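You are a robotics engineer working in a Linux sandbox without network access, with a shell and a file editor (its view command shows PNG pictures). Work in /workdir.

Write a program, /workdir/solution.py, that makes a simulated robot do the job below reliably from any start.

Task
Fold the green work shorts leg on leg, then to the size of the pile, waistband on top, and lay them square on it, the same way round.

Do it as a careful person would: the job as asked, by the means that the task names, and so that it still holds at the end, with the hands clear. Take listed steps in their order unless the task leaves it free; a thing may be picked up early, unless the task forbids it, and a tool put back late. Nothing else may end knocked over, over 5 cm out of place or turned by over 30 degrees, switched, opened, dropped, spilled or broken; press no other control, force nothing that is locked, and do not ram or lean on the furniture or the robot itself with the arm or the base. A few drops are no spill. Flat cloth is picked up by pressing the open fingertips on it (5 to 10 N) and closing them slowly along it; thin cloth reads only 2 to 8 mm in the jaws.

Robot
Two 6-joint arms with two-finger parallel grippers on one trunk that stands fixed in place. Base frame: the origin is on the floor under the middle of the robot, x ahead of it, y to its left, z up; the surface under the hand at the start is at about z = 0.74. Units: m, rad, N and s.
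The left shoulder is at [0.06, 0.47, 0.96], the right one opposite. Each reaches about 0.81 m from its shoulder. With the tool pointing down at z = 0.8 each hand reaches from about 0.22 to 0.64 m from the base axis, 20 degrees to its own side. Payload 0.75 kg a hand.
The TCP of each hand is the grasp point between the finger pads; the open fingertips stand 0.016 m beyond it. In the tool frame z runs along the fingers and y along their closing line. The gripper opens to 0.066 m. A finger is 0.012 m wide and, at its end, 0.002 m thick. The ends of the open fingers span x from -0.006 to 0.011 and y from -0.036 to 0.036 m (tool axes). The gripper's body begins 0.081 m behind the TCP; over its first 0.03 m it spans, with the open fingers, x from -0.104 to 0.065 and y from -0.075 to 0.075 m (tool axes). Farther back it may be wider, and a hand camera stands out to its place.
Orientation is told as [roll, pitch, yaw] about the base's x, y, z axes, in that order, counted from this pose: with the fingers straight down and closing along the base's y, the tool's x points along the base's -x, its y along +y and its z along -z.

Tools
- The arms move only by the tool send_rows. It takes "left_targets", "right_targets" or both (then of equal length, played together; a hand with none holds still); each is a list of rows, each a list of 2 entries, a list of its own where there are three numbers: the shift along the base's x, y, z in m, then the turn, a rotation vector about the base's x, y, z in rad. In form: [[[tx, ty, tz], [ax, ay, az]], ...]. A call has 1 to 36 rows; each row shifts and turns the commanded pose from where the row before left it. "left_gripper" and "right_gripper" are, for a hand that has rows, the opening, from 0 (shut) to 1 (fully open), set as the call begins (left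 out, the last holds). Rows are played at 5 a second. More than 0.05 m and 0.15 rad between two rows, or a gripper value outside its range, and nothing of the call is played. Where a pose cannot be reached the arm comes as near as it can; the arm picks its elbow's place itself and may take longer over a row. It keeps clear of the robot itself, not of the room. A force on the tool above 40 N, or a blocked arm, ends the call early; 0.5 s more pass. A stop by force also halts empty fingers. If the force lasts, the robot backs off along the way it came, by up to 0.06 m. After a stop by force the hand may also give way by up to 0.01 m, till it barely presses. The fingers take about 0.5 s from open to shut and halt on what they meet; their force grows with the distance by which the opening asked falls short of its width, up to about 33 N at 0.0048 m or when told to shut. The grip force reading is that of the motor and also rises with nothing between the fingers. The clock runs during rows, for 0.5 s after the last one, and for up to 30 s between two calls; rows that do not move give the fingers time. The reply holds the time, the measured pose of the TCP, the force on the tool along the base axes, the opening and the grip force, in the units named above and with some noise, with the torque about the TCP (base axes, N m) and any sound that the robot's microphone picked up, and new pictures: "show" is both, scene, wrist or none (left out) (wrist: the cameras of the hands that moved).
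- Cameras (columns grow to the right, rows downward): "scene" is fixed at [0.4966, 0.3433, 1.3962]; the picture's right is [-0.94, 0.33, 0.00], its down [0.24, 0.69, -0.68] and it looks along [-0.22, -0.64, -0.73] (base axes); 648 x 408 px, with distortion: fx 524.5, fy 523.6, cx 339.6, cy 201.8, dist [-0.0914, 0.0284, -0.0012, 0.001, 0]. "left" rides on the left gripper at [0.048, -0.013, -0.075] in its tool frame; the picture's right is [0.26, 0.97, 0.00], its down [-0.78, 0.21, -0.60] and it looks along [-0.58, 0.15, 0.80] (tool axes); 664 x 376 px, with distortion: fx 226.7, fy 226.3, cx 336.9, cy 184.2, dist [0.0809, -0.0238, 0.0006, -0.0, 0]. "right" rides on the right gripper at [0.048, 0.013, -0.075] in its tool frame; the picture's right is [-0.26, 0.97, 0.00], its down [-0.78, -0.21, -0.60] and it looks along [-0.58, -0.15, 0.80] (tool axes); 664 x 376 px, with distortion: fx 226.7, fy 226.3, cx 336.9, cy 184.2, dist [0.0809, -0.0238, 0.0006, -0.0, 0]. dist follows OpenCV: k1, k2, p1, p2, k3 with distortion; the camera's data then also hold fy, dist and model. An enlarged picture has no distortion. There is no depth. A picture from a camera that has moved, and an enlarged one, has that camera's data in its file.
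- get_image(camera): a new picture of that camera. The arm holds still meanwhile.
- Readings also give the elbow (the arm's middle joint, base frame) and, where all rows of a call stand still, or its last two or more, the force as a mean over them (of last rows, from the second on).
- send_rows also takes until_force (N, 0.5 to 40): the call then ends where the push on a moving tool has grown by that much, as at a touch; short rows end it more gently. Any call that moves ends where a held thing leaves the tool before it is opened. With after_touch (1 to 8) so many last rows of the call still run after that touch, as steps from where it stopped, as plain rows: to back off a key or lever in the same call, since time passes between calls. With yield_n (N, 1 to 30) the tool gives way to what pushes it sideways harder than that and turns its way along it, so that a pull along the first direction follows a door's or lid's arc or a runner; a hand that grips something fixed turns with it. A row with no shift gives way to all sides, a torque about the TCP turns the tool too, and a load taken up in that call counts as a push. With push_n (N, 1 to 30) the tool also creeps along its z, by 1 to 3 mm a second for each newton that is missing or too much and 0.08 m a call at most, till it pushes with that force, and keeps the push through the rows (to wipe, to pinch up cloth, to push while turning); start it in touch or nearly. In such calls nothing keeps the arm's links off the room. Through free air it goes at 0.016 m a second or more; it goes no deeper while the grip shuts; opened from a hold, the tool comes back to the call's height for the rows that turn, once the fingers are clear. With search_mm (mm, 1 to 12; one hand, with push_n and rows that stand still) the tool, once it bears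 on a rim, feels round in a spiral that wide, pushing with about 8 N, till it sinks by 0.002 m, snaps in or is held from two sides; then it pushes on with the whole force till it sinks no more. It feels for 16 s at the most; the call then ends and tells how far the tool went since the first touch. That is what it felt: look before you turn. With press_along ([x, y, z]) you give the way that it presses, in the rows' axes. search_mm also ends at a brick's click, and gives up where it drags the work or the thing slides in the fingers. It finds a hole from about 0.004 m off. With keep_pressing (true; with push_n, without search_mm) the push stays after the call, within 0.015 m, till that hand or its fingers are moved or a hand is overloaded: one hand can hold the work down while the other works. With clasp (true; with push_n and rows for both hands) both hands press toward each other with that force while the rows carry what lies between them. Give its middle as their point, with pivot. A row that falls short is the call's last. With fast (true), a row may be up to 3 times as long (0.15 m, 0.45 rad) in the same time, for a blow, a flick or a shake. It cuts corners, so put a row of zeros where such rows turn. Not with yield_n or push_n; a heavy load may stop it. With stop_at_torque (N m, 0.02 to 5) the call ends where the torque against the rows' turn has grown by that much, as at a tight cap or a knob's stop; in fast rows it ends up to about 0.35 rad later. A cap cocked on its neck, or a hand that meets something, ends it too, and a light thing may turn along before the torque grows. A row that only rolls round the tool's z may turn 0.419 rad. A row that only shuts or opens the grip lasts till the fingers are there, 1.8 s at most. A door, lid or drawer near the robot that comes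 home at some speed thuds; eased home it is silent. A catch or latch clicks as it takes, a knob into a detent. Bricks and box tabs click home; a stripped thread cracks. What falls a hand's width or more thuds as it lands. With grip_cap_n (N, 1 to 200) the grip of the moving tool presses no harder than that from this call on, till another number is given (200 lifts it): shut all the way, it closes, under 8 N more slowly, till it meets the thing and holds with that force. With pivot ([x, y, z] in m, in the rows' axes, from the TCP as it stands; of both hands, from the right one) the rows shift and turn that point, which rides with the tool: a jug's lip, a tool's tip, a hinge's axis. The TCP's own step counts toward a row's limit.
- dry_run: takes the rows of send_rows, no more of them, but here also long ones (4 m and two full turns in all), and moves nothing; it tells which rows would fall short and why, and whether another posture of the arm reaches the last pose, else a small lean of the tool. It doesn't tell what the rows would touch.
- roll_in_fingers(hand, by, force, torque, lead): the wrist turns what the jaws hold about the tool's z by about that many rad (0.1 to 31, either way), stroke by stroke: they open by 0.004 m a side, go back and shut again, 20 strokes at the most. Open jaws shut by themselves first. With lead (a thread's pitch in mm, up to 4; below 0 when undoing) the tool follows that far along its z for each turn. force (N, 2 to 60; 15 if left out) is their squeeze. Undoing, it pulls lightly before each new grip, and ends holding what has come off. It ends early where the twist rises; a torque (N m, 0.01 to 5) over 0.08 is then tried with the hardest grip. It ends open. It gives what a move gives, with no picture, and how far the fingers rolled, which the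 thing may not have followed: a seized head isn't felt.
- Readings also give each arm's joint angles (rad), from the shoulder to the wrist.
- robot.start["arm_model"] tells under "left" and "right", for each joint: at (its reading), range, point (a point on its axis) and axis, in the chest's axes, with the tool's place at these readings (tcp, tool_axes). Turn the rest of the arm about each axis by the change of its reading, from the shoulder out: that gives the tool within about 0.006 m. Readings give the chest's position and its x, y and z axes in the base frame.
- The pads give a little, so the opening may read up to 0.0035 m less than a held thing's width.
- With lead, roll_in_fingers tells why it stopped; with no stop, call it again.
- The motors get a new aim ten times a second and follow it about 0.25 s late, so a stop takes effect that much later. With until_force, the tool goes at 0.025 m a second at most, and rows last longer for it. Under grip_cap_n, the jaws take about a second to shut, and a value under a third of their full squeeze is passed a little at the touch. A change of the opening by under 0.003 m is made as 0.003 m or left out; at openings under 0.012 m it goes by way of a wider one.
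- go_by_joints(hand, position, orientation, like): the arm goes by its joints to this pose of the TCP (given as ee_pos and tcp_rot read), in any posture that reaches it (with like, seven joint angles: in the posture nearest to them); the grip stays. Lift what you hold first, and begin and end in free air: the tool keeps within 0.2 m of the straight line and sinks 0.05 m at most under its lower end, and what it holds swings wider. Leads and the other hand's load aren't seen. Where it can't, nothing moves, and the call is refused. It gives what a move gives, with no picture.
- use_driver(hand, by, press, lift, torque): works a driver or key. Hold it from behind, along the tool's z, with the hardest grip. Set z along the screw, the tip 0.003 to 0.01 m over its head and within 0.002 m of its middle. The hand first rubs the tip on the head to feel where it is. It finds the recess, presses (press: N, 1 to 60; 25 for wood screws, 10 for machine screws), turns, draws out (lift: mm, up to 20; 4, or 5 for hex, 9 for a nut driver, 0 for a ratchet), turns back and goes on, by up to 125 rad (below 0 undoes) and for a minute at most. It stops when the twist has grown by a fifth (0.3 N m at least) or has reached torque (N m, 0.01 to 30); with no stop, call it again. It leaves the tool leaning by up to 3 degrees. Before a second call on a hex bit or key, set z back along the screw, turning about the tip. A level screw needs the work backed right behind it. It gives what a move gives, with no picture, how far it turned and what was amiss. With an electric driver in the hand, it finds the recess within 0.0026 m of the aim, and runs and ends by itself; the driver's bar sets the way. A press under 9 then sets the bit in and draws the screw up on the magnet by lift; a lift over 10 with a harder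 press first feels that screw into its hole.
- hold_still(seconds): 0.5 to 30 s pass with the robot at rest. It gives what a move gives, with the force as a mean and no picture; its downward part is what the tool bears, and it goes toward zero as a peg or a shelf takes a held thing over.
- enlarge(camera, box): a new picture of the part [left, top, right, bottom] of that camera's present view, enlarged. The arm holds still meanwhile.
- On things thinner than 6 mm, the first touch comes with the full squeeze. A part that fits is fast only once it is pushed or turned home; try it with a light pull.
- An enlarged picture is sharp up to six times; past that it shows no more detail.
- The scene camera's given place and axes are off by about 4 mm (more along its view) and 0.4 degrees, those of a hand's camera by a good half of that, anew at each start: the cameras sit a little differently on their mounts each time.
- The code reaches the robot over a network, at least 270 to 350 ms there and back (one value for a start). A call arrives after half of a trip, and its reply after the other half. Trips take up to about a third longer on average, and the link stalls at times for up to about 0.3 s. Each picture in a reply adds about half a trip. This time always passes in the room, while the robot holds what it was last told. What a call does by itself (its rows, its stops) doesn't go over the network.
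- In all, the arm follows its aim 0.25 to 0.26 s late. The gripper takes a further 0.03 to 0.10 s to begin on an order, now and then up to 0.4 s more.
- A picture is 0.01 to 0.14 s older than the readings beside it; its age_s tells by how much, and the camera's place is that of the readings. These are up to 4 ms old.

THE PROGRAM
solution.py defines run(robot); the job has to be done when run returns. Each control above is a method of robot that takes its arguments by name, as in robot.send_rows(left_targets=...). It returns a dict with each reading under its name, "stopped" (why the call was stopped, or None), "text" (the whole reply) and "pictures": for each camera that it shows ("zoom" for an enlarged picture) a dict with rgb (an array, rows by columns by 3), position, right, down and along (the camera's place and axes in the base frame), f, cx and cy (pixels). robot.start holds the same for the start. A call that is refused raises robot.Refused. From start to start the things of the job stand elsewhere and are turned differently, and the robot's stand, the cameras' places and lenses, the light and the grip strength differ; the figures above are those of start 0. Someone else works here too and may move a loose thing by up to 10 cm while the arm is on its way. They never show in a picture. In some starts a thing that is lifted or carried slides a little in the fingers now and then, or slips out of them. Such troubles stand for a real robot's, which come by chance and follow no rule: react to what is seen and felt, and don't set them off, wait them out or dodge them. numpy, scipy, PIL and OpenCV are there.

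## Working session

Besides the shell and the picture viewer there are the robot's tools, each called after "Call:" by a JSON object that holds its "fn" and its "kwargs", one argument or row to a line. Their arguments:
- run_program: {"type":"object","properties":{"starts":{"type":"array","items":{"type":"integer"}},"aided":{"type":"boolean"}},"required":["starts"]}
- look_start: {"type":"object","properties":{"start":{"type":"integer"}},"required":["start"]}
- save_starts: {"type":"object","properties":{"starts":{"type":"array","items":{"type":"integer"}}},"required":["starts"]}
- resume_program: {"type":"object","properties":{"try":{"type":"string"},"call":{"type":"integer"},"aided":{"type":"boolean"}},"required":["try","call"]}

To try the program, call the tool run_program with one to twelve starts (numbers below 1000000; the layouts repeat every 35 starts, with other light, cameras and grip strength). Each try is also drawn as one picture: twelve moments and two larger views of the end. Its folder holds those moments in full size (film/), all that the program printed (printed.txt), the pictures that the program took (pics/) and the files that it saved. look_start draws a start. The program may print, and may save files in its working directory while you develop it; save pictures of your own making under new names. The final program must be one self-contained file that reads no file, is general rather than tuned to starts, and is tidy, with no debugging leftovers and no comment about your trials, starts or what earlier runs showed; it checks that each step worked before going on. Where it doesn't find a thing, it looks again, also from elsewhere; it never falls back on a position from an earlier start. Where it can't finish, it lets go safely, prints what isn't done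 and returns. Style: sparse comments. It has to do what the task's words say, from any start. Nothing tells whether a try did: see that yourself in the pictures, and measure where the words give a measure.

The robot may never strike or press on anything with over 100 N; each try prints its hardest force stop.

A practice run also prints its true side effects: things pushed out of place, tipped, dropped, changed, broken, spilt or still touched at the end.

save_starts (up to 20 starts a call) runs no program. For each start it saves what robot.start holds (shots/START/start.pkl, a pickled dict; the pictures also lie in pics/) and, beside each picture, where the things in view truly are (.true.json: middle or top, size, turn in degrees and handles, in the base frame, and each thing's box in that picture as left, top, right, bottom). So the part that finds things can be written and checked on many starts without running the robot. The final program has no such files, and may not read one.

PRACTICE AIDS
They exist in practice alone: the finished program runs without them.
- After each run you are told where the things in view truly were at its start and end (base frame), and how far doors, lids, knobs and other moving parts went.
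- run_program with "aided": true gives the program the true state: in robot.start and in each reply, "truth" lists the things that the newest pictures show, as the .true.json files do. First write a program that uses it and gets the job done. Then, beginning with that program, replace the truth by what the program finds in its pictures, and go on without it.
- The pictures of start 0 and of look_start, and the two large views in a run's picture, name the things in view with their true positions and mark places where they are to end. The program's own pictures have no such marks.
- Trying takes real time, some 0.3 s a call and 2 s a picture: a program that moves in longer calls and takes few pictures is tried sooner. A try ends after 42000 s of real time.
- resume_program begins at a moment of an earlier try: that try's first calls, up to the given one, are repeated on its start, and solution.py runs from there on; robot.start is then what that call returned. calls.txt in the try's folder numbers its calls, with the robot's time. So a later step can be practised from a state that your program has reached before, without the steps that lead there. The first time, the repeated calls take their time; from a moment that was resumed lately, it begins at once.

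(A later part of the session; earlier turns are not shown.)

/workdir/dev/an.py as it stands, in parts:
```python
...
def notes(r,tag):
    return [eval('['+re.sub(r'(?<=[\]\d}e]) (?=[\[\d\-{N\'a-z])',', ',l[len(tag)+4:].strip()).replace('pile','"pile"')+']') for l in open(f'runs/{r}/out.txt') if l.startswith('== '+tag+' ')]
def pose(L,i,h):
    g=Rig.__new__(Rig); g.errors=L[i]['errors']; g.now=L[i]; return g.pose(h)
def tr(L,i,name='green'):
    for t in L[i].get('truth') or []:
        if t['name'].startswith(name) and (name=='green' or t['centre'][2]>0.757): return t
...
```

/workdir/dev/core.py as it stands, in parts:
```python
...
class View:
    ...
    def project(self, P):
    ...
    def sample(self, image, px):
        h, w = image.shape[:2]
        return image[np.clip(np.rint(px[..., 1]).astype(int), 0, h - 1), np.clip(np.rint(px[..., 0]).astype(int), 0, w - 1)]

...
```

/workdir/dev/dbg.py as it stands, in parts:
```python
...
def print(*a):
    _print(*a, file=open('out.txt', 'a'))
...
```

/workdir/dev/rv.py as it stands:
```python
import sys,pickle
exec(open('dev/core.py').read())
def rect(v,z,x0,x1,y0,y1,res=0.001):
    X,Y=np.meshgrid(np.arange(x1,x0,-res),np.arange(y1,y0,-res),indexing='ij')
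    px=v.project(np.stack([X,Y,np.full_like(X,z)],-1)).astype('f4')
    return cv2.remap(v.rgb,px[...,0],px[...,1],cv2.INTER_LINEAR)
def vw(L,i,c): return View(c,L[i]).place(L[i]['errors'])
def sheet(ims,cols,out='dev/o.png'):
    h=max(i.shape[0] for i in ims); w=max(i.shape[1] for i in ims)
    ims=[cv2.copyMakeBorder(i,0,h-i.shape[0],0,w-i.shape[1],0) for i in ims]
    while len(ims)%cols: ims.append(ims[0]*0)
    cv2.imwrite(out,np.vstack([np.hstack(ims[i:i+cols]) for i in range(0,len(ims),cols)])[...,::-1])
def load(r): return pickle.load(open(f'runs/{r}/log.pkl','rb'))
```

```bash
cd /workdir; cat dev/j2.py
```

```text
# ---------------------------------------------------------------- the job

class Trouble(Exception):
    pass


def fit_pile(views, guess, span):
    edges = gather(views, 0.76, 0.768, 'tan_rim')
    pose = locate(FOLDED, edges, guess, span)
    return pose, support(FOLDED, edges, pose)[0]


def pile_stands(pile):
    return [(loc(pile, -0.03, 0.0), 1.04, pile[2], D(-20)), (loc(pile, -0.02, 0.09), 1.04, pile[2] + D(80), D(-12))]


def survey(rig):
    looks = [rig.views()]
    looks.append(rig.look(left=([0.36, 0.25], 0.93, D(-50), D(-10)), right=([0.36, -0.1], 0.93, D(50), D(-10))))
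    pose = locate(FLAT, gather(looks[0], ZT, ZT), np.array([0.22, 0.04, 0]))
    rig.errors, poses = calibrate(looks, [pose] * 2, rig.errors)
    views = [v.place(rig.errors) for v in looks[0]] + rig.look(right=([0.38, -0.45], 1.04, 0, D(-15)))
    pile, seen = fit_pile(views, np.array([0.43, -0.5, 0]), (0.2, 0.22, 0.6))
    note('survey', poses[-1], pile, seen)
    return poses[-1], pile


def slide(rig, start, end):
    ks = np.linspace(0, 1, 7)
    spots = np.array([(s, l) for s in np.arange(0.08, 0.43, 0.02) for l in np.arange(-0.26, 0.27, 0.02)
                      if abs(l) < np.interp(s, *HALF[5:-1].T) - 0.05 and (s > 0.24 or abs(l) > 0.08)])
    swing = end[2] - start[2]
    track = np.array([(1 - k) * loc(start, 0.23) + k * loc(end, 0.23) + (spots - [0.23, 0]) @ rot2(start[2] + k * swing).T for k in ks])
    cost = {}
    for h in HANDS:
        r = np.linalg.norm(track - SHOULDER[h][:2], axis=2)
        cost[h] = 5 * np.maximum(r.max(0) - 0.6, 0) + 10 * np.maximum(0.26 - track[..., 0].min(0), 0) + 10 * np.maximum(0.3 - r.min(0), 0)
    apart = np.linalg.norm(spots[:, None] - spots, axis=2)
    off = np.linalg.norm((spots[:, None] + spots) / 2 - [0.23, 0], axis=2)
    order = (track[:, :, None, 1] - track[:, None, :, 1]).min(0)
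    total = cost['left'][:, None] + cost['right'] - np.minimum(apart, 0.34) + 0.7 * off + 5 * np.maximum(0.24 - apart, 0) + 5 * np.maximum(0.1 - order, 0)
    pick = np.unravel_index(total.argmin(), total.shape)
    rig.stroke({h: [rig.lean(h, at(p, ZT), ori(swing * (k - 0.5)), 0.025) for p, k in zip(track[:, i], ks)] for h, i in zip(HANDS, pick)}, 0.035)


def swung(pose, angle):
    """The pose of a leg that is turned about the crotch."""
    return np.r_[loc(pose, 0.188) - 0.188 * u(pose[2] + angle), pose[2] + angle]


def find_flat(rig, guess):
    views = rig.look(left=(loc(guess, 0.38, 0.05), 0.95, guess[2], D(8)), right=(loc(guess, 0.08, -0.05), 0.95, guess[2], D(-15)))
    edges = gather(views, ZT - 0.002, ZT + 0.002)
    pose = locate(FLAT, edges, guess, (0.1, 0.1, 0.25))
    seat = refine(SEAT, edges, pose)
    legs = {h: locate(LEG[h], edges, seat, (0.03, 0.03, 0.16)) for h in HANDS}
    note('flat', seat, support(SEAT, edges, seat), *[x for h in HANDS for x in (legs[h], support(LEG[h], edges, legs[h]))])
    return seat, legs


def corner(legs, hand):
    return loc(legs[hand], -0.002, 0.034 * SIDE[hand])


def close_legs(rig, seat, legs):
    """Pushes the legs together; the expected pose of the gap between their hems."""
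    middle = (corner(legs, 'left') + corner(legs, 'right')) / 2
    across = u(seat[2] + np.pi / 2)
    if (corner(legs, 'left') - corner(legs, 'right')) @ across > 0.015:
        paths = {}
        for h, k in SIDE.items():
            start = loc(legs[h], 0.11, 0.168 * k)
            paths[h] = [rig.lean(h, at(p, ZT), ori(seat[2]), 0.02) for p in (start, start + middle - corner(legs, h) - k * 0.013 * across)]
        rig.stroke(paths, 0.015)
        middle = middle + 0.014 * u(seat[2])
    angle = (legs['left'][2] + legs['right'][2]) / 2
    return np.r_[middle + 0.015 * u(angle), angle]


def grasp(rig, spots, force):
    for attempt in range(3):
        rig.pinch(spots, force + attempt)
        spots = {h: spot for h, spot in spots.items() if not rig.holds(h)}
        if not spots:
            return
        rig.rise(spots, 0.05)
        rig.hover(spots, 1)
    raise Trouble('the cloth could not be pinched')


def gap_beside(rig, side):
    """The share of bare table that shows right beside a fingertip of the right hand."""
    view, (tip, R) = rig.view('right'), rig.pose('right')
    px = view.project(tip + np.array([(x, side * y, 0) for x in np.arange(0.005, 0.0095, 0.001) for y in np.arange(0.004, 0.014, 0.001)]) @ R.T)
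    return np.mean((view.sample(view.green, px) == 0) & (view.sample(view.light, px) > 3.4))


def take_hems(rig, seat, legs, miss):
    """Lifts the inner corners of both hems in one pinch; how far inside the hems it lies, or None if a leg was missed."""
    guess = close_legs(rig, seat, legs)
    rig.move({'left': rig.route('left', at(loc(seat, 0.3, 0.2), 0.93), ori(seat[2] + D(60), D(-5)))}, grip=1)
    rig.hover({'right': rig.spot('right', guess, seat[2], 0, 4)}, 1, 0.04, show='wrist', hold=1)
    view = rig.view('right')
    line, contrast = seam(view, guess, 0.06)
    line = line if contrast > 0.06 else guess
    left, right = (loc(line, hem_edge(view, line, k) + 0.016, 0.03 * k - 0.002 + miss) for k in SIDE.values())
    yaw = seat[2] + np.clip(wrap(heading(left - right) - np.pi / 2 - seat[2]), -0.25, 0.25)
    spots = {'right': rig.spot('right', (left + right) / 2, yaw, 0, 4)}
    note('hem', guess, line, contrast, left, right)
    rig.hover(spots, 1, 0.025)
    grasp(rig, spots, 8)
    tip, R = rig.pose('right')
    gaps = []
    for side, shift in ((-1, 0.03), (1, -0.005)):
        rig.move({'right': rig.lean('right', at(loc(np.r_[tip[:2], seat[2]], 0.008, shift), ZT + 0.1), R)}, show='wrist')
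        gaps.append(gap_beside(rig, side))
    note('hems', rig.width('right'), gaps, tip[:2] - (left + right) / 2)
    if rig.holds('right') and max(gaps) < 0.4:
        return 0.016 + (tip[:2] - (left + right) / 2) @ u(seat[2])
    rig.move({'right': (tip + 0.025 * Z, R)})
    rig.press({'right': (tip, R)}, 3)
    rig.stay(['right'], grip=1, show='wrist')
    rig.rise(['right'], 0.08)


class Bar:
    """Both hands holding cloth on a level line, from the first hand to the second."""

    def __init__(self, rig, first, second, yaws, span=None):
        A, B = rig.pose(first)[0], rig.pose(second)[0]
        self.rig, self.middle, self.angle = rig, (A + B)[:2] / 2, heading(B - A)
        self.start = np.linalg.norm((B - A)[:2])
        self.span = span or self.start + 0.002
        self.hands = {h: (k, yaw, p[2], Rot.from_matrix(ori(self.angle + yaw).T @ rig.goal(h)[1]).as_rotvec())
                      for h, k, yaw, p in zip((first, second), (-0.5, 0.5), yaws, (A, B))}

    def poses(self, middle, angle, z, done=1.0):
        span = self.start + min(1, 2 * done) * (self.span - self.start)
        poses = {}
        for h, (k, yaw, low, lean) in self.hands.items():
            tip = at(middle + k * span * u(angle), max(z, low if done < 1 else 0))
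            arm = heading(tip - SHOULDER[h])
            R = ori(np.clip(angle + yaw, arm - 2.7, arm + 2.7)) @ turn((1 - done) * lean)
            poses[h] = self.rig.lean(h, tip, R, 0.01 if z < 0.8 else -0.005)
        return poses

    def play(self, steps, **options):
        if not self.rig.move({h: [q[h] for q in steps] for h in HANDS}, **options) and all(map(self.rig.holds, HANDS)):
            self.rig.move(steps[-1], step=0.03, **options)
        if not all(map(self.rig.holds, HANDS)):
            raise Trouble('the shorts slipped out of the fingers')

    def lift(self, middle, angle, height):
        return [self.poses(self.middle + (middle - self.middle) * k**1.5, self.angle + wrap(angle - self.angle) * k**1.5,
                           ZT + height * min(1, 1.25 * k), k) for k in np.linspace(0, 1, 11)[1:]]

    def lay(self, start, end, angle, top, bottom):
        return [self.poses(start + (end - start) * k, angle, ZT + bottom + (top - bottom) * (1 - k**1.17)) for k in np.linspace(0, 1, 9)[1:]]


def clearance(pile):
    """How far to the left of the usual place the folds must be laid."""
    return np.clip(max(loc(pile, s, 0.16)[1] for s in (-0.14, 0.1)) + 0.27, 0, 0.025)


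def fold_legs(rig, seat, inset, pile, V):
    rig.hover({'left': rig.spot('left', loc(seat, 0.44), seat[2], 0, 2.5)}, 1, show='wrist', hold=1)
    guess = np.r_[loc(seat, 0.42), seat[2] + np.pi]
    line, contrast = seam(rig.view('left'), guess, 0.026)
    note('waist', guess, line, contrast)
    if contrast < 0.05 or np.linalg.norm(line[:2] - guess[:2]) > 0.025:
        line = guess
    grasp(rig, {'left': rig.spot('left', loc(np.r_[line[:2], seat[2]], 0.02, V['off']), seat[2], 0, 2.5)}, 8)
    grip = (rig.pose('left')[0][:2] - seat[:2]) @ u(seat[2])
    bar = Bar(rig, 'right', 'left', (0, 0), grip + 0.002 - inset)
    note('span', bar.start, bar.span)
    angle = D(82)
    end = np.array([0.265, -0.19 + clearance(pile)]) + bar.span / 2 * u(angle)
    top = end + 0.305 * u(angle - np.pi / 2)
    bar.play(bar.lift(top, angle, 0.315), show='both')
    bar.play(bar.lay(top, end, angle, 0.28, 0.012), show='wrist')
    guess = np.r_[rig.pose('left')[0][:2] - rot2(angle + D(3)) @ [0.44, -0.02], angle + D(3)]
    rig.stay(HANDS, grip=0.8)
    rig.rise(HANDS, 0.09)
    return guess


def find_halved(rig, guess, pile):
    a = guess[2]
    views = rig.look(left=(loc(guess, 0.34, -0.08), 0.99, a - D(90), D(-15)), right=(loc(guess, 0.05, -0.14), 0.99, a, D(-15)))
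    above = []
    for stand, left in zip(pile_stands(pile), [(loc(guess, 0.4, -0.11), 0.99, a - D(180), D(-15)), (loc(guess, 0.27, -0.19), 0.99, a - D(270), D(-15))]):
        above += rig.look(left=left, right=stand)
    pile, seen = fit_pile(above, pile, (0.13, 0.13, 0.3))
    edges = gather(views + above, ZT + 0.002, ZT + 0.014)
    pose = locate(HALVED, edges, guess, (0.06, 0.06, 0.2))
    lines = [border(edges, loc(pose, s, l), pose[2] + D(f), n) for s, l, f, n in
             [(0.48, -0.11, 0, 0.17), (0, -0.18, 180, 0.25), (0.21, 0, 90, 0.08), (0.35, 0, 90, 0.22), (0.08, -0.314, -84.7, 0.15), (0.225, -0.2865, -80, 0.07)]]
    note('halved', pose, support(HALVED, edges, pose), lines, 'pile', pile, seen)
    return pose, lines, pile


def fold_across(rig, pose, lines, pile, V):
    waist, _, spine, _, _, outer = [np.zeros(2) if x is None else x for x in lines]
    s = 0.48 + waist[0] - V['length']
    inner, outer = spine[0] - 0.022, -0.288 - outer[0] + 0.032
    spare = min(inner - outer - 0.216, 0)
    A, B = loc(pose, s, inner - 0.5 * spare), loc(pose, s, outer + 0.5 * spare)
    g = heading(B - A)
    note('across', A, B, np.linalg.norm(B - A))
    spots = {'left': rig.spot('left', A, g - np.pi, D(-6)), 'right': rig.spot('right', B, g)}
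    rig.move({'left': rig.route('left', at(A + [0, 0.03], 0.86), spots['left'][1]), 'right': rig.route('right', at(B - [0, 0.07], 0.88), ori(g, 0.2))}, grip=1)
    rig.hover(spots, 1, show='wrist', hold=1)
    grasp(rig, spots, 7)
    bar = Bar(rig, 'left', 'right', (-np.pi, 0))
    angle = D(-40)
    end = np.array([0.285, -0.06 + clearance(pile)]) + bar.span / 2 * u(angle)
    top = end + 0.23 * u(angle + np.pi / 2)
    bar.play(bar.lift(top, angle, 0.225), show='both')
    bar.play(bar.lay(top, end, angle, 0.185, 0.02), show='wrist')
    a = angle + np.pi / 2
    guess = np.r_[rig.pose('left')[0][:2] - rot2(a) @ [-0.125, 0.133], a]
    rig.stay(['left'], grip=0.8)
    rig.rise(['left'], 0.1)
    return guess


def find_package(rig, guess):
    a = guess[2]
    views = rig.look(left=(loc(guess, 0.04, 0.1), 1.0, a - D(180), D(-12)))
    views += rig.look(left=(loc(guess, -0.02, 0.11), 1.0, a - D(90), D(-12)))
    edges = gather(views, ZT + 0.008, ZT + 0.028)
    pose = locate(FOLDED, edges, guess, (0.04, 0.04, 0.16))
    lines = [border(edges, loc(pose, s, l), pose[2] + D(f), n) for s, l, f, n in
             [(0, 0.157, 90, 0.24), (0.134, 0.06, 0, 0.17), (-0.136, 0.04, 180, 0.2), (-0.02, -0.141, -85, 0.13)]]
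    note('package', pose, support(FOLDED, edges, pose), lines)
    return pose, 0.0 if lines[1] is None else lines[1][1]


TRAIL, SLANT = 0.187, D(49)


def tow_path(start, end, hitch):
    """Grip places and headings that draw the folded shorts from one pose to another, like a trailer."""
    axle = hitch + TRAIL * u(SLANT)
    way = np.linalg.norm(loc(end, *axle) - loc(start, *axle))
    count = int(np.clip(way / 0.03, 4, 16))

    def path(x):
        angles = np.r_[start[2], x[1:], end[2]]
        axles = loc(start, *axle) - x[0] * np.cumsum(u((angles[1:] + angles[:-1]) / 2 + SLANT).T, 0)
        return axles - TRAIL * u(angles[1:] + SLANT).T, angles[1:]

    def cost(x):
        places, angles = path(x)
        reach = np.linalg.norm(places - SHOULDER['right'][:2], axis=1)
        beyond = np.vstack([places + 0.19 * u(angles - 0.32).T, places + 0.12 * u(angles - 1.0).T]) - end[:2]
        limits = np.r_[reach - 0.69, 0.23 - places[:, 0], np.minimum(beyond[:, 0] - 0.17, -0.04 - beyond[:, 1])]
        steer = np.diff(np.r_[start[2], angles]) * np.interp(x[0] * np.arange(count)[::-1], [0, 0.15], [2, 1])
        return np.r_[(places[-1] - loc(end, *hitch)) / 0.002, steer / 0.17, np.maximum(limits, 0) / 0.004]

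    return path(least_squares(cost, np.r_[way / count, np.linspace(start[2], end[2], count + 1)[1:-1]], x_scale=0.03).x)


def watch(rig, pose):
    """A pose from which the left camera looks along the waistband."""
    band = loc(pose, 0.134, 0.06)
    eyes = SHOULDER['left'][:2] + np.concatenate([r * u(np.arange(-1.15, -0.2, 0.03)).T for r in (0.45, 0.5, 0.55, 0.6)])
    p = (eyes - band) @ rot2(pose[2])
    eye = eyes[np.argmin(abs(p[:, 1] - 0.3) + 2 * abs(p[:, 0]))]
    pitch = np.arctan2(np.linalg.norm(band - eye) + 0.09, 0.38) - D(14)
    return rig.lean('left', at(eye, 1.1), ori(heading(band - eye), pitch))


def lay_on_pile(rig, pose, skew, pile, V):
    goal = np.r_[loc(pile, -0.003), pile[2]]
    hitch = (rig.pose('right')[0][:2] - pose[:2]) @ rot2(pose[2])
    lag = np.zeros(3)
    for rest in (0.25, 0.14, 0.065, 0.0):
        places, angles = tow_path(pose, goal, hitch)
        left = np.r_[np.cumsum(np.linalg.norm(np.diff(places[::-1], axis=0), axis=1))[::-1], 0]
        last = np.argmin(abs(left - rest))
        tips = at(places, np.interp(left, [0, 0.12], [0.797, V['high']])) + lag
        path = [rig.lean('right', tip, ori(a - np.pi / 2)) for tip, a in zip(tips[:last + 1], angles)]
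        angle = angles[last]
        rig.move({'right': path, 'left': watch(rig, np.r_[places[last] - rot2(angle) @ hitch, angle])}, step=0.035, hold=1, show='both')
        if not rig.holds('right'):
            raise Trouble('the shorts slipped out of the fingers')
        tip = rig.pose('right')[0]
        lag = np.clip(rig.goal('right')[0] - tip, -0.015, 0.015)
        band = border(gather([rig.view('left')], 0.765, 0.765), tip[:2] + rot2(angle) @ ([0.134, 0.06] - hitch), angle + skew, 0.17, 0.06)
        note('tow', hitch, tip, places[last], np.degrees(angle), band, len(places), last, np.linalg.norm(places[-1] - loc(goal, *hitch)))
        if band is not None and abs(band[1]) < 0.25:
            angle += V['gain'] * band[1]
        pose = np.r_[tip[:2] - rot2(angle) @ hitch, angle]
    rig.stay(['right'], grip=0.8)
    rig.rise(['right'], 0.1)
    views = []
    for stand in pile_stands(pile):
        views += rig.look(right=stand, left=([0.36, 0.15], 1.0, D(-60), 0))
    edges = gather(views, 0.775, 0.795)
    pose = locate(FOLDED, edges, pile, (0.06, 0.06, 0.2))
    note('end', (pose[:2] - pile[:2]) @ rot2(pile[2]), np.degrees(pose[2] - pile[2]), support(FOLDED, edges, pose))


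def run(robot):
    V = pick_variant(robot)
    rig = Rig(robot)
    try:
        pose, pile = survey(rig)
        x = np.clip(pose[0] - 0.02, 0.232, 0.26)
        seat = np.array([x, np.clip(pose[1], 0.02, 0.055), D(22 + (x - 0.232) * 100)])
        slide(rig, pose, seat)
        for attempt in range(3):
            seat, legs = find_flat(rig, seat)
            inset = take_hems(rig, seat, legs, 0 if attempt else V['miss'])
            if inset is not None:
                break
        else:
            raise Trouble('both hems could not be taken')
        guess = fold_legs(rig, seat, inset, pile, V)
        pose, lines, pile = find_halved(rig, guess, pile)
        guess = fold_across(rig, pose, lines, pile, V)
        lay_on_pile(rig, *find_package(rig, guess), pile, V)
    except Trouble as trouble:
        note('trouble', str(trouble))
    finally:
        save()
```

```bash
cd /workdir; cat dev/an.py; for f in a3 a7 e1 e2 d3 f4; do echo "--- $f"; cat /tmp/$f.py; done; cat dev/x1.py; ls runs | tail -30
```

```text
exec(open('dev/rv.py').read()); exec(open('dev/rig.py').read())
import re
np.set_printoptions(precision=3,suppress=True,linewidth=220,legacy='1.25')
def idx(r,tag):
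    return [int(m.group(1))-1 for m in re.finditer(r'^\[(\d+) '+tag, open(f'runs/{r}/out.txt').read(), re.M)]
def notes(r,tag):
    return [eval('['+re.sub(r'(?<=[\]\d}e]) (?=[\[\d\-{N\'a-z])',', ',l[len(tag)+4:].strip()).replace('pile','"pile"')+']') for l in open(f'runs/{r}/out.txt') if l.startswith('== '+tag+' ')]
def pose(L,i,h):
    g=Rig.__new__(Rig); g.errors=L[i]['errors']; g.now=L[i]; return g.pose(h)
def tr(L,i,name='green'):
    for t in L[i].get('truth') or []:
        if t['name'].startswith(name) and (name=='green' or t['centre'][2]>0.757): return t
def angs(R):
    a = np.degrees(Rot.from_matrix(R @ DOWN).as_euler('ZXY')); return np.array([a[0], -a[2], a[1]]).round(1)
class Top:
    def __init__(s,views,p,z,s0,s1,l0,l1,res=0.001):
        s.p,s.res,s.s1,s.l1=np.array(p),res,s1,l1
        S,Lt=np.meshgrid(np.arange(s1,s0,-res),np.arange(l1,l0,-res),indexing='ij')
        P=s.p[:2]+np.stack([S,Lt],-1)@rot2(p[2]).T
        ims=[]
        for v in views:
            px=v.project(np.dstack([P,np.full_like(S,z)])).astype('f4')
            im=cv2.remap(v.rgb,px[...,0],px[...,1],cv2.INTER_LINEAR).astype('f4')
            d=np.linalg.norm(P-v.o[:2],axis=2)
            ok=cv2.erode((cv2.blur(im,(5,5))[...,1]>55).astype('u1'),np.ones((9,9),'u1')) if len(views)>1 else 1
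            ims.append((im,ok*np.exp(-d/0.02)+1e-20))
        s.im=(sum(i*w[...,None] for i,w in ims)/sum(w for i,w in ims)[...,None]).astype('u1').copy()
    def px(s,q):
        q=(np.array(q)[...,:2]-s.p[:2])@rot2(s.p[2]); return np.stack([(s.l1-q[...,1])/s.res,(s.s1-q[...,0])/s.res],-1).round().astype('i4')
    def poly(s,shape,p=None,c=(255,0,0)):
        p=s.p if p is None else np.array(p); cv2.polylines(s.im,[s.px(p[:2]+shape.polygon@rot2(p[2]).T)],True,c,1)
    def dot(s,q,c=(255,255,0)): cv2.circle(s.im,tuple(int(x) for x in s.px(q)),3,c,-1)
    def text(s,t): cv2.putText(s.im,str(t),(5,20),0,0.6,(255,255,0),2)
--- a3
exec(open('dev/rv.py').read())
np.set_printoptions(precision=3,suppress=True,linewidth=200)
ims=[]
for n in sys.argv[2:]:
    r=sys.argv[1]+'_start'+n; L=load(r)
    T=L[-1]['truth']
    if n==sys.argv[2]:
        for t in T: print({k:v for k,v in t.items() if k not in('box','boxes')})
    N=pickle.load(open(f'runs/{r}/notes.pkl','rb'))
    pile=[a for i,a in N if a[0]=='halved'][0][5]
    for i in(-2,-1):
        v=vw(L,i,'right'); res=0.001
        S,Lt=np.meshgrid(np.arange(0.22,-0.22,-res),np.arange(0.23,-0.23,-res),indexing='ij')
        P=pile[:2]+np.stack([S,Lt],-1)@rot2(pile[2]).T
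        px=v.project(np.dstack([P,np.full_like(S,0.785)])).astype('f4')
        im=cv2.remap(v.rgb,px[...,0],px[...,1],cv2.INTER_LINEAR)
        pts=np.c_[(0.23-FOLDED.polygon[:,1])/res,(0.22-FOLDED.polygon[:,0])/res].astype('i4')
        cv2.polylines(im,[pts],True,(255,0,0),1); cv2.putText(im,n,(5,20),0,0.6,(255,255,0),2); ims.append(im)
sheet(ims,4)
--- a7
exec(open('dev/an.py').read())
ims=[]
for n in sys.argv[2:]:
    r=sys.argv[1]+'_start'+n; L=load(r)
    h=notes(r,'halved')[0]; p=np.array(h[0]); I=idx(r,'look<find_halved')
    T=Top([vw(L,i,'left') for i in I]+[vw(L,I[0],'right')],p,0.752,-0.04,0.52,-0.37,0.05)
    T.poly(HALVED); t=tr(L,I[0])
    for q in t['own_corners']+[t['neck']]: T.dot(q)
    for q in notes(r,'across')[0][:2]: T.dot(q,(0,0,255))
    f=lambda q:((np.array(q)[...,:2]-p[:2])@rot2(p[2]))
    print(n,f(t['own_corners']).round(3).tolist(),f(t['neck']),np.array(t['own_corners'])[:,2],t['neck'][2])
    T.text(n); ims.append(T.im)
sheet(ims,4)
--- e1
exec(open('dev/an.py').read())
def fit(a,b):
    a,b=np.array(a),np.array(b); ca,cb=a.mean(0),b.mean(0); H=(a-ca).T@(b-cb); t=np.arctan2(H[0,1]-H[1,0],H[0,0]+H[1,1]); return t,cb-rot2(t)@ca
mm=lambda x:np.round(1000*np.array(x)).astype(int).tolist()
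for n in sys.argv[2:]:
    r=sys.argv[1]+'_start'+n; L=load(r); NN=pickle.load(open(f'runs/{r}/notes.pkl','rb')); N={a[0]:(i,a) for i,a in NN}
    if 'end' not in N: continue
    i,a=N['halved']; p=np.array(a[1]); t=tr(L,i-1) or tr(L,i-3)
    f=lambda q:((np.array(q)[...,:2]-p[:2])@rot2(p[2]))
    h=f(t['own_corners']+[t['neck']])
    j=idx(r,'play<fold_across')[0]-1; A,B=f(pose(L,j,'left')[0]),f(pose(L,j,'right')[0])
    print('##',n,'A',mm(A),'B',mm(B),'half: hem',mm(h[:2]),'waist',mm(h[2:4]),'neck',mm(h[4]),'spine',[x and mm(x) for x in a[3][2:4]])
    P=[tr(L,i,'folded') for i in range(len(L)) if tr(L,i,'folded')][-1]; t=tr(L,len(L)-1)
    g=lambda q:((np.array(q)[...,:2]-P['centre'][:2])@rot2(D(P['yaw']+90)))
    e=np.array(t['own_corners']+[t['neck']])[:,:2]; aa,c=fit(e[[2,3,4,4]],h[[2,3,4,4]]); e2=e@rot2(aa).T+c
    allp=g(t['corners']+t['own_corners']+[t['neck']]); lo,hi=allp.min(0),allp.max(0)
    print('     dl',mm(e2[:2,1]-h[:2,1]),'| pile: corners',mm(g(t['corners'])),'hem',mm(g(t['own_corners'][:2])),'edges waist/fold/spine/outer',mm([hi[0]-.139,-.139-lo[0],hi[1]-.1585,-.1585-lo[1]]),'top',t['top_z'])
--- e2
exec(open('dev/an.py').read())
def fit(a,b):
    a,b=np.array(a),np.array(b); ca,cb=a.mean(0),b.mean(0); H=(a-ca).T@(b-cb); t=np.arctan2(H[0,1]-H[1,0],H[0,0]+H[1,1]); return t,cb-rot2(t)@ca
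mm=lambda x:np.round(1000*np.array(x)).astype(int).tolist()
for r in sys.argv[1:]:
    r=r.replace('_','_start'); L=load(r); NN=pickle.load(open(f'runs/{r}/notes.pkl','rb')); N={a[0]:(i,a) for i,a in NN}
    i,a=N['halved']; p=np.array(a[1]); t=tr(L,i-1) or tr(L,i-3)
    f=lambda q:((np.array(q)[...,:2]-p[:2])@rot2(p[2]))
    h=f(t['own_corners']+[t['neck']])
    j=idx(r,'play<fold_across')[0]-1; A,B=f(pose(L,j-1,'left')[0]),f(pose(L,j-1,'right')[0]); A2,B2=f(pose(L,j,'left')[0]),f(pose(L,j,'right')[0])
    out=[]
    for k in (N['package'][0]-1,len(L)-1):
        t=tr(L,k); e=np.array(t['own_corners']+[t['neck']])[:,:2]; aa,c=fit(e[[2,3,4,4]],h[[2,3,4,4]]); e2=e@rot2(aa).T+c
        out.append(e2[:2,1]-h[:2,1]); 
        if len(out)==1:
            g=pose(L,j+2,'right')[0]-pose(L,j+2,'left')[0]; bar=np.degrees(wrap(heading(g)+aa+np.pi/2))
    yaw=[np.round(np.degrees(wrap(D(angs(pose(L,j-1,hh)[1])[0])-p[2]+k*np.pi/2))) for hh,k in(('left',-1),('right',1))]
    ln=a[3]
    print(r,'skew press',mm(B[0]-A[0]),'shut',mm(B2[0]-A2[0]),'yaw',yaw,'bar in laid frame %.1f'%bar,'laid',mm(out[0]),'end',mm(out[1]),'| hem',mm(h[:2,1]),'seen',mm(-0.314-np.array(ln[4][0])+0.08*np.array(ln[4][1])) if ln[4] is not None else None,'w',mm([L[j]['left_width'],L[j]['right_width']]))
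--- d3
exec(open('dev/an.py').read())
ims=[];ims2=[]
def br(im): return np.clip(im*(110/np.median(im[...,1]))*0.9,0,255).astype('u1')
for n in sys.argv[2:]:
    r=sys.argv[1]+'_start'+n; L=load(r); N={a[0]:(i,a) for i,a in pickle.load(open(f'runs/{r}/notes.pkl','rb'))}
    line=np.array(N['hem'][1][2]); i,a=N['pressed']; j=N['shut'][0]; p,R=pose(L,i-1,'right')
    print(n,a[1:],'off',(1000*(p[:2]-line[:2])@rot2(line[2])).round(0),'roll',angs(R)[2],'w',[round(1e3*l['right_width'],1) for l in L[j-1:]],'slip',(1000*(pose(L,j-1,'right')[0]-p)@R).round(1)[:2])
    for k in (j-1,j+2,j+3):
        im=br(L[k]['pictures']['right']['rgb'][10:210,180:480]); cv2.putText(im,f'{n} {a[1:]}',(5,20),0,0.6,(255,255,0),2); ims.append(im)
    if j-i>1:
        for k in range(i,j): ims2.append(br(L[k]['pictures']['right']['rgb'][40:240,130:530]))
sheet(ims,6)
if ims2: sheet(ims2,4,'dev/o2.png')
--- f4
import sys; sys.path.insert(0,'dev')
from fake import *
src=open('solution.py').read()
VERB=len(sys.argv)==2
for s in sys.argv[1:]:
    g={}; exec(src,g); D=np.radians
    g['save']=lambda:None; g['print']=lambda *a:print(*a) if (VERB and not str(a[0]).startswith('    T')) or (len(a)>1 and a[1] in('tow','trouble')) else None
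    g['find_flat']=lambda rig,q:(rig.look(left=(g['loc'](q, 0.38, 0.05), 0.95, q[2], D(8)), right=(g['loc'](q, 0.08, -0.05), 0.95, q[2], D(-15))) and q-[0,0,D(2)],{h:q for h in ('left','right')})
    g['seam']=lambda v,q,l:(q,1); g['hem_edge']=lambda *a:-0.015; g['gap_beside']=lambda *a:0
    P={'0':[.515,-.634,-.175],'33':[.33,-.5,.17],'31':[.438,-.55,D(-16)],'19':[.611,-.426,D(-8)],'8':[.36,-.56,D(0)]}
    fp=g['fit_pile']; keep=[]
    def fit_pile(v,q,sp):
        if not keep: keep.append((np.array(P[s]),1) if s in P else fp(v,q,sp))
        return keep[0]
    g['fit_pile']=fit_pile
    sv=g['survey']
    def survey(rig):
        r=sv(rig); g['locate']=lambda sh,e,q,sp=0:q; g['border']=lambda *a:None; print(s,np.round(r,3).tolist()); return r
    g['survey']=survey
    g['calibrate']=lambda l,p,e:(e,p)
    f=Fake(g,s); g['run'](f); print('   t',f.t)


def run(robot):
    T = {5: (3, 0), 6: (8, 0), 33: (13, 0), 7: (3, 1), 9: (8, 1), 11: (13, 1), 19: (8, 0), 10: (13, 0), 15: (8, 1), 18: (13, 1), 26: (3, 1), 14: (3, 0)}
    k = variant(robot, T); aim, slow = T[k]; print(k, T[k])
    rig = Rig(robot)
    try:
        pose = np.array([0.22, 0.04, 0])
        looks = [rig.views()]
        looks.append(rig.look(left=([0.36, 0.25], 0.93, D(-50), D(-10)), right=([0.36, -0.1], 0.93, D(50), D(-10))))
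        pose = locate(FLAT, gather(looks[0], ZT, ZT), pose)
        rig.errors, poses = calibrate(looks, [pose] * 2, rig.errors)
        pose = poses[-1]
        x = np.clip(pose[0] - 0.02, 0.232, 0.26)
        seat = np.array([x, np.clip(pose[1], 0.02, 0.055), D(22 + (x - 0.232) * 100)])
        slide(rig, pose, seat)
        seat, legs = find_flat(rig, seat)
        guess = close_legs(rig, seat, legs)
        rig.move({'left': rig.route('left', at(loc(seat, 0.3, 0.2), 0.93), ori(seat[2] + D(60), D(-5)))}, grip=1)
        rig.hover({'right': rig.spot('right', guess, seat[2], 0, 4)}, 1, 0.04, show='wrist', hold=1)
        view = rig.view('right')
        line, contrast = seam(view, guess, 0.06)
        left, right = (loc(line, hem_edge(view, line, k) + 0.016, 0.03 * k + aim / 1000) for k in SIDE.values())
        yaw = seat[2] + np.clip(wrap(heading(left - right) - np.pi / 2 - seat[2]), -0.25, 0.25)
        spots = {'right': rig.spot('right', (left + right) / 2, yaw, 0, 4)}
        note('hem', guess, line, contrast, left, right)
        rig.hover(spots, 1, 0.025)
        rig.press(spots, 8)
        for _ in range(2):
            off = {h: np.arcsin(R[2, 1]) - np.arcsin(rig.pose(h)[1][2, 1]) for h, (_, R) in spots.items()}
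            if max(map(abs, off.values())) > D(0.45):
                rig.move({h: (rig.goal(h)[0], rig.goal(h)[1] @ turn([-1.2 * off[h], 0, 0])) for h in spots}, hold=1, push_n=8, press_along=PRESS)
        note('pressed', aim, slow)
        if slow:
            for g in (0.8, 0.6, 0.4):
                rig.stay(spots, grip=g, show='wrist')
        rig.stay(spots, grip=0, show='wrist')
        note('shut', rig.width('right'))
        tip, R = rig.pose('right')
        for s, l, z in ((0.008, 0.03, 0.1), (0.008, -0.005, 0.1), (0.03, 0.06, 0.12), (0.03, -0.04, 0.12), (0.09, 0, 0.2)):
            rig.move({'right': rig.lean('right', at(loc(np.r_[tip[:2], seat[2]], s, l), ZT + z), R)}, show='wrist')
        note('hems', rig.width('right'))
    finally:
        save()
016_start20
016_start26
016_start28
016_start31
016_start33
016_start5
017_start0
017_start11
017_start13
017_start14
017_start15
017_start18
017_start19
017_start33
017_start5
017_start6
017_start7
017_start9
018_start10
018_start11
018_start14
018_start15
018_start18
018_start19
018_start26
018_start33
018_start5
018_start6
018_start7
018_start9
```

```bash
cd /workdir; python3 /tmp/a3.py 017 19 33 7 9; python3 /tmp/e1.py 017 19 33 7 9 11 13 14 18 6; tail -22 runs/017_start19/printed.txt | cut -c1-600; ls runs/017_start19
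```

```text
{'name': 'green work shorts', 'centre': [0.585, -0.399, 0.781], 'corners': [[0.659, -0.551, 0.787], [0.755, -0.288, 0.784], [0.487, -0.256, 0.797], [0.448, -0.535, 0.79]], 'top_z': 0.809, 'own_corners': [[0.659, -0.551, 0.787], [0.611, -0.567, 0.774], [0.736, -0.469, 0.794], [0.731, -0.474, 0.777]], 'lies_open': 0.31, 'neck': [0.752, -0.291, 0.776]}
{'name': 'folded work shorts', 'centre': [0.611, -0.426, 0.764], 'size': [0.317, 0.278, 0.016], 'yaw': -98.0, 'tilt': 0, 'foot_top_z': [0.756, 0.772]}
{'name': 'folded work shorts', 'centre': [0.594, -0.417, 0.748], 'size': [0.317, 0.278, 0.016], 'yaw': -100.0, 'tilt': 0, 'foot_top_z': [0.737, 0.758]}
{'name': 'laundry detergent', 'centre': [0.85, -0.57, 0.881], 'size': [0.165, 0.092, 0.283], 'yaw': -82.0, 'tilt': 0, 'foot_top_z': [0.74, 1.023], 'handles': [[0.859, -0.637, 0.903]]}
## 19 A [204, -39] B [208, -255] half: hem [[-10, -250], [12, -312]] waist [[481, -189], [467, -199]] neck [469, -15] spine [[-19, 73], [-11, 96]]
     dl [-34, 6] | pile: corners [[65, -117], [123, 157], [-146, 151], [-146, -131]] hem [[65, -117], [20, -140]] edges waist/fold/spine/outer [-9, 7, -2, -19] top 0.809
## 33 A [199, -42] B [206, -256] half: hem [[-1, -302], [0, -297]] waist [[476, -191], [470, -201]] neck [472, -26] spine [[-23, 75], [-13, 54]]
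     dl [8, 6] | pile: corners [[-163, -126], [109, -50], [112, 145], [-164, 137]] hem [[27, -136], [7, -132]] edges waist/fold/spine/outer [-23, 25, -14, -23] top 0.803
## 7 A [199, -46] B [203, -259] half: hem [[-1, -302], [0, -307]] waist [[475, -194], [475, -198]] neck [471, -19] spine [[-25, 130], [-14, 71]]
     dl [14, 14] | pile: corners [[-150, -140], [42, -146], [113, 138], [-170, 117]] hem [[46, -140], [22, -144]] edges waist/fold/spine/outer [-20, 31, -21, -13] top 0.802
## 9 A [199, -34] B [206, -248] half: hem [[-1, -301], [-5, -300]] waist [[474, -192], [473, -194]] neck [470, -22] spine [[-15, 79], [-12, 37]]
     dl [6, 10] | pile: corners [[53, -113], [131, 160], [-155, 162], [-144, -102]] hem [[53, -113], [41, -108]] edges waist/fold/spine/outer [-8, 16, 4, -45] top 0.806
## 11 A [196, -37] B [202, -250] half: hem [[-2, -273], [6, -303]] waist [[483, -192], [474, -191]] neck [478, -20] spine [[-15, 102], [-10, 33]]
     dl [2, 8] | pile: corners [[46, -103], [120, 159], [-161, 161], [-152, -109]] hem [[50, -95], [17, -118]] edges waist/fold/spine/outer [-19, 22, 2, -41] top 0.81
## 13 A [200, -42] B [205, -257] half: hem [[1, -307], [0, -305]] waist [[477, -187], [472, -193]] neck [473, -16] spine [[-21, 90], [-13, 85]]
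     dl [9, 20] | pile: corners [[48, -137], [112, 157], [-167, 131], [-141, -130]] hem [[48, -137], [32, -125]] edges waist/fold/spine/outer [-18, 28, -2, -21] top 0.802
## 14 A [199, -40] B [203, -255] half: hem [[12, -316], [5, -314]] waist [[482, -196], [474, -182]] neck [469, -7] spine [[-19, 140], [-11, 64]]
     dl [37, 27] | pile: corners [[-137, -121], [126, -33], [127, 158], [-155, 154]] hem [[53, -110], [37, -117]] edges waist/fold/spine/outer [-4, 16, 0, -37] top 0.804
## 18 A [198, -42] B [204, -255] half: hem [[6, -312], [-7, -301]] waist [[473, -200], [465, -200]] neck [471, -22] spine [[-18, 115], [-15, 3]]
     dl [9, 1] | pile: corners [[-141, -117], [48, -126], [124, 160], [-144, 163]] hem [[48, -126], [32, -123]] edges waist/fold/spine/outer [-5, 5, 4, -33] top 0.806
## 6 A [193, -43] B [198, -256] half: hem [[6, -313], [-1, -297]] waist [[476, -181], [478, -188]] neck [465, -5] spine [[-19, 96], [-7, 83]]
     dl [6, -8] | pile: corners [[-142, -133], [142, -21], [117, 167], [-159, 130]] hem [[40, -141], [23, -141]] edges waist/fold/spine/outer [3, 20, 8, -17] top 0.805
calls.txt
film
film.png
log.pkl
notes.pkl
out.txt
pics
printed.txt
solution.py
```

View /workdir/dev/o.png

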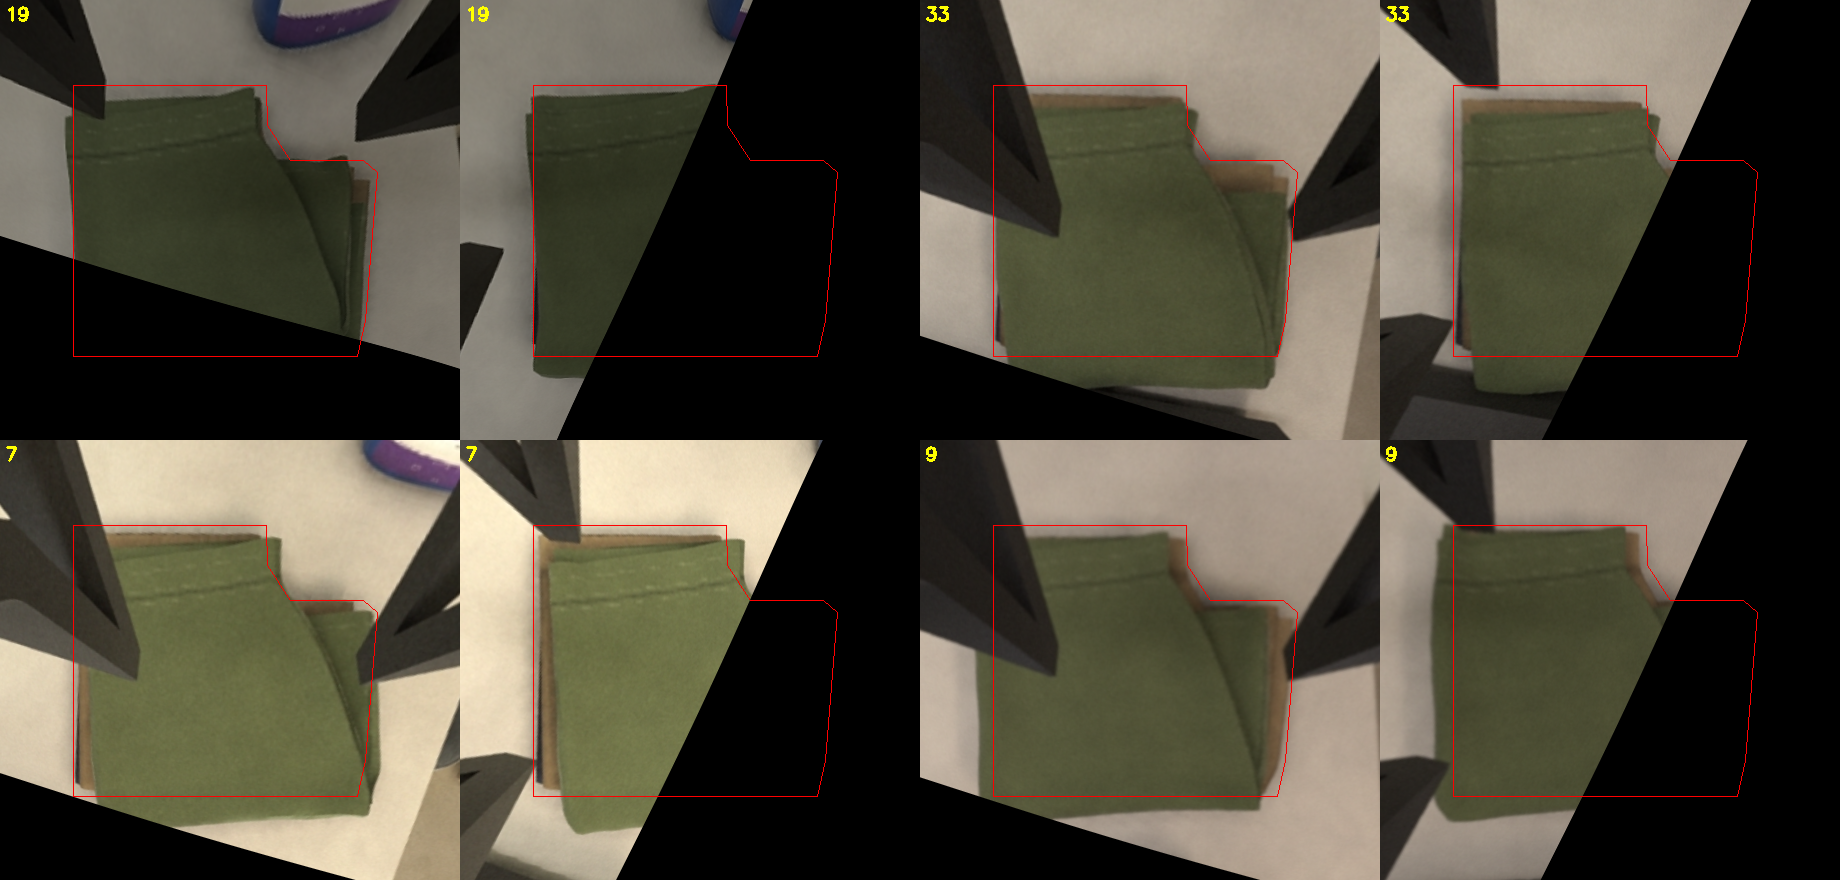

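```bash
cd /workdir; cat dev/rv.py; cat > /tmp/g1.py <<'E'
exec(open('dev/an.py').read())
for n in sys.argv[2:]:
    r=sys.argv[1]+'_start'+n; L=load(r); N={a[0]:(i,a) for i,a in pickle.load(open(f'runs/{r}/notes.pkl','rb'))}
    j=N['shut'][0]; out=[]
    for k,side in ((j+2,-1),(j+3,1),(j+2,1),(j+3,-1)):
        view=vw(L,k,'right'); tip,R=pose(L,k,'right')
        px = view.project(tip + np.array([(x, side * y, 0) for x in np.arange(0.005, 0.0095, 0.001) for y in np.arange(0.005, 0.04, 0.001)]) @ R.T)
        out.append(np.mean((view.sample(view.green, px) == 0) & (view.sample(view.light, px) > 3.4)))
    t=tr(L,len(L)-1)
    print(n,N['pressed'][1][1:],np.round(out,2),'w',L[-1]['right_width'],'hem z',[c[2] for c in t['own_corners'][:2]])
E
python3 /tmp/g1.py 018 5 6 33 7 9 11 19 10 15 18 26 14; cat dev/fake.py
```

```text
import sys,pickle
exec(open('dev/core.py').read())
def rect(v,z,x0,x1,y0,y1,res=0.001):
    X,Y=np.meshgrid(np.arange(x1,x0,-res),np.arange(y1,y0,-res),indexing='ij')
    px=v.project(np.stack([X,Y,np.full_like(X,z)],-1)).astype('f4')
    return cv2.remap(v.rgb,px[...,0],px[...,1],cv2.INTER_LINEAR)
def vw(L,i,c): return View(c,L[i]).place(L[i]['errors'])
def sheet(ims,cols,out='dev/o.png'):
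    h=max(i.shape[0] for i in ims); w=max(i.shape[1] for i in ims)
    ims=[cv2.copyMakeBorder(i,0,h-i.shape[0],0,w-i.shape[1],0) for i in ims]
    while len(ims)%cols: ims.append(ims[0]*0)
    cv2.imwrite(out,np.vstack([np.hstack(ims[i:i+cols]) for i in range(0,len(ims),cols)])[...,::-1])
def load(r): return pickle.load(open(f'runs/{r}/log.pkl','rb'))
import sys, pickle, json, glob, numpy as np
from scipy.spatial.transform import Rotation as Rot
class Fake:
    def __init__(s, g, start, hook=None):
        s.g=g; s.hook=hook
        s.start=pickle.load(open(f'shots/{start}/start.pkl','rb'))
        s.start['truth']=json.load(open(glob.glob(f'shots/{start}/pics/*scene.true.json')[0]))['things']
        s.st=dict(s.start); s.t=0
    def send_rows(s, **k):
        g=s.g; st=dict(s.st); P={}
        for h in ('left','right'):
            p=np.array(st[h+'_ee_pos']); R=g['tool'](st,h)[1]; P[h]=[]
            for d,r in k.get(h+'_targets',[]):
                assert np.linalg.norm(d)<=0.05 and np.linalg.norm(r)<=0.15,(d,r)
                p=p+d; R=Rot.from_rotvec(r).as_matrix()@R; P[h].append(p)
                e=g['strain'](h,p+R@g['TIP'],R)
                if e.max()>0.0085 or e[1:].max()>0.004: print('   !!',h,p,g['angs'](R),e)
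            if not P[h]: P[h]=[p]
            st[h+'_ee_pos']=p.tolist(); st[h+'_tcp_rot']=Rot.from_matrix(R@g['DOWN']).as_euler('xyz').tolist()
            if h+'_gripper' in k: st[h+'_width']=max(0.004,0.066*k[h+'_gripper'])
        n=max(len(P[h]) for h in P)
        dm=min(np.linalg.norm(P['left'][min(i,len(P['left'])-1)]-P['right'][min(i,len(P['right'])-1)]) for i in range(n))
        if dm<0.22: print('   !! hands',dm)
        s.t+=0.2*n+0.9; st['t']=round(s.t,1); st['stopped']=None; st['text']=''
        s.st=st; return st
    def put(s, pose, folded=False):
        loc=s.g['loc']; t=dict(s.st['truth'][0]); t['neck']=list(loc(pose,.478))+[0]
        t['own_corners']=[list(loc(pose,a,-abs(b) if folded else b))+[0] for a,b in ((0,.317),(0,-.317),(.476,-.197),(.476,.197))]
        s.st['truth']=[t]
    def get_image(s, camera): return s.stTraceback (most recent call last):
  File "/tmp/g1.py", line 8, in <module>
    out.append(np.mean((view.sample(view.green, px) == 0) & (view.sample(view.light, px) > 3.4)))
                                    ^^^^^^^^^^
AttributeError: 'View' object has no attribute 'green'
```

```bash
cd /workdir; sed -i "s/view=vw(L,k,'right');/view=vw(L,k,'right').segment(View('right',L[0]).white());/" /tmp/g1.py; python3 /tmp/g1.py 018 5 6 33 7 9 11 19 10 15 18 26 14
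```

```text
5 [3, 0] [0.07 0.   0.   0.01] w 0.0049 hem z [0.752, 0.747]
6 [8, 0] [0.07 0.   0.2  0.09] w 0.0046 hem z [0.743, 0.743]
33 [13, 0] [0.63 0.02 0.   0.02] w 0.0037 hem z [0.745, 0.742]
7 [3, 1] [0.01 0.03 0.08 0.01] w 0.0046 hem z [0.743, 0.746]
9 [8, 1] [0.   0.   0.   0.02] w 0.0033 hem z [0.755, 0.755]
11 [13, 1] [0.02 0.02 0.01 0.04] w 0.0042 hem z [0.742, 0.742]
19 [8, 0] [0. 0. 0. 0.] w 0.0051 hem z [0.742, 0.745]
10 [13, 0] [0.95 0.   0.08 0.  ] w 0.0032 hem z [0.742, 0.743]
15 [8, 1] [0.   0.   0.05 0.  ] w 0.0037 hem z [0.746, 0.75]
18 [13, 1] [0.   0.   0.01 0.  ] w 0.0043 hem z [0.744, 0.747]
26 [3, 1] [0.   0.06 0.01 0.01] w 0.0033 hem z [0.744, 0.756]
14 [3, 0] [0.06 0.06 0.1  0.01] w 0.0047 hem z [0.752, 0.75]
```

```bash
cd /workdir; ls runs/017_start13/film; python3 - <<'E'
import cv2,numpy as np
im=cv2.imread('runs/017_start13/film.png'); print(im.shape)
h=im.shape[0]; cv2.imwrite('dev/o.png',im[h//2:])
E
```

```text
00_0s.png
01_12s.png
02_22s.png
03_39s.png
04_56s.png
05_72s.png
06_80s.png
07_98s.png
08_113s.png
09_125s.png
10_130s.png
11_143s.png
(1000, 1280, 3)
```

View /workdir/dev/o.png

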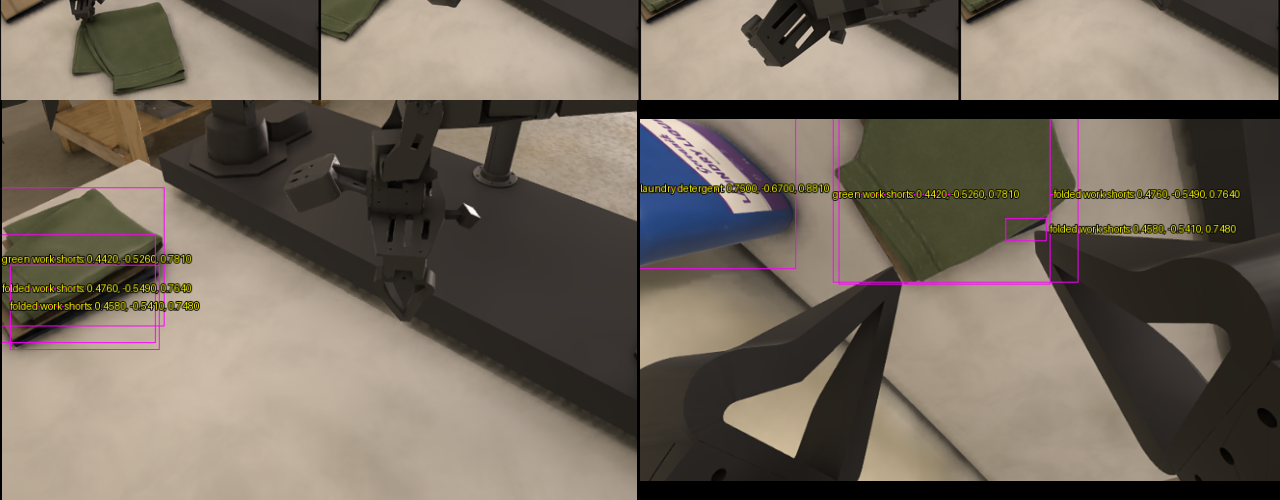

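```bash
cd /workdir; python3 /tmp/a7.py 017 19 33 7 9 11 13 14 18 >/dev/null; python3 - <<'E'
import cv2
im=cv2.imread('dev/o.png'); cv2.imwrite('dev/o.png',cv2.resize(im,None,fx=0.85,fy=0.85,interpolation=cv2.INTER_AREA))
E
```

```text
(no output)
```

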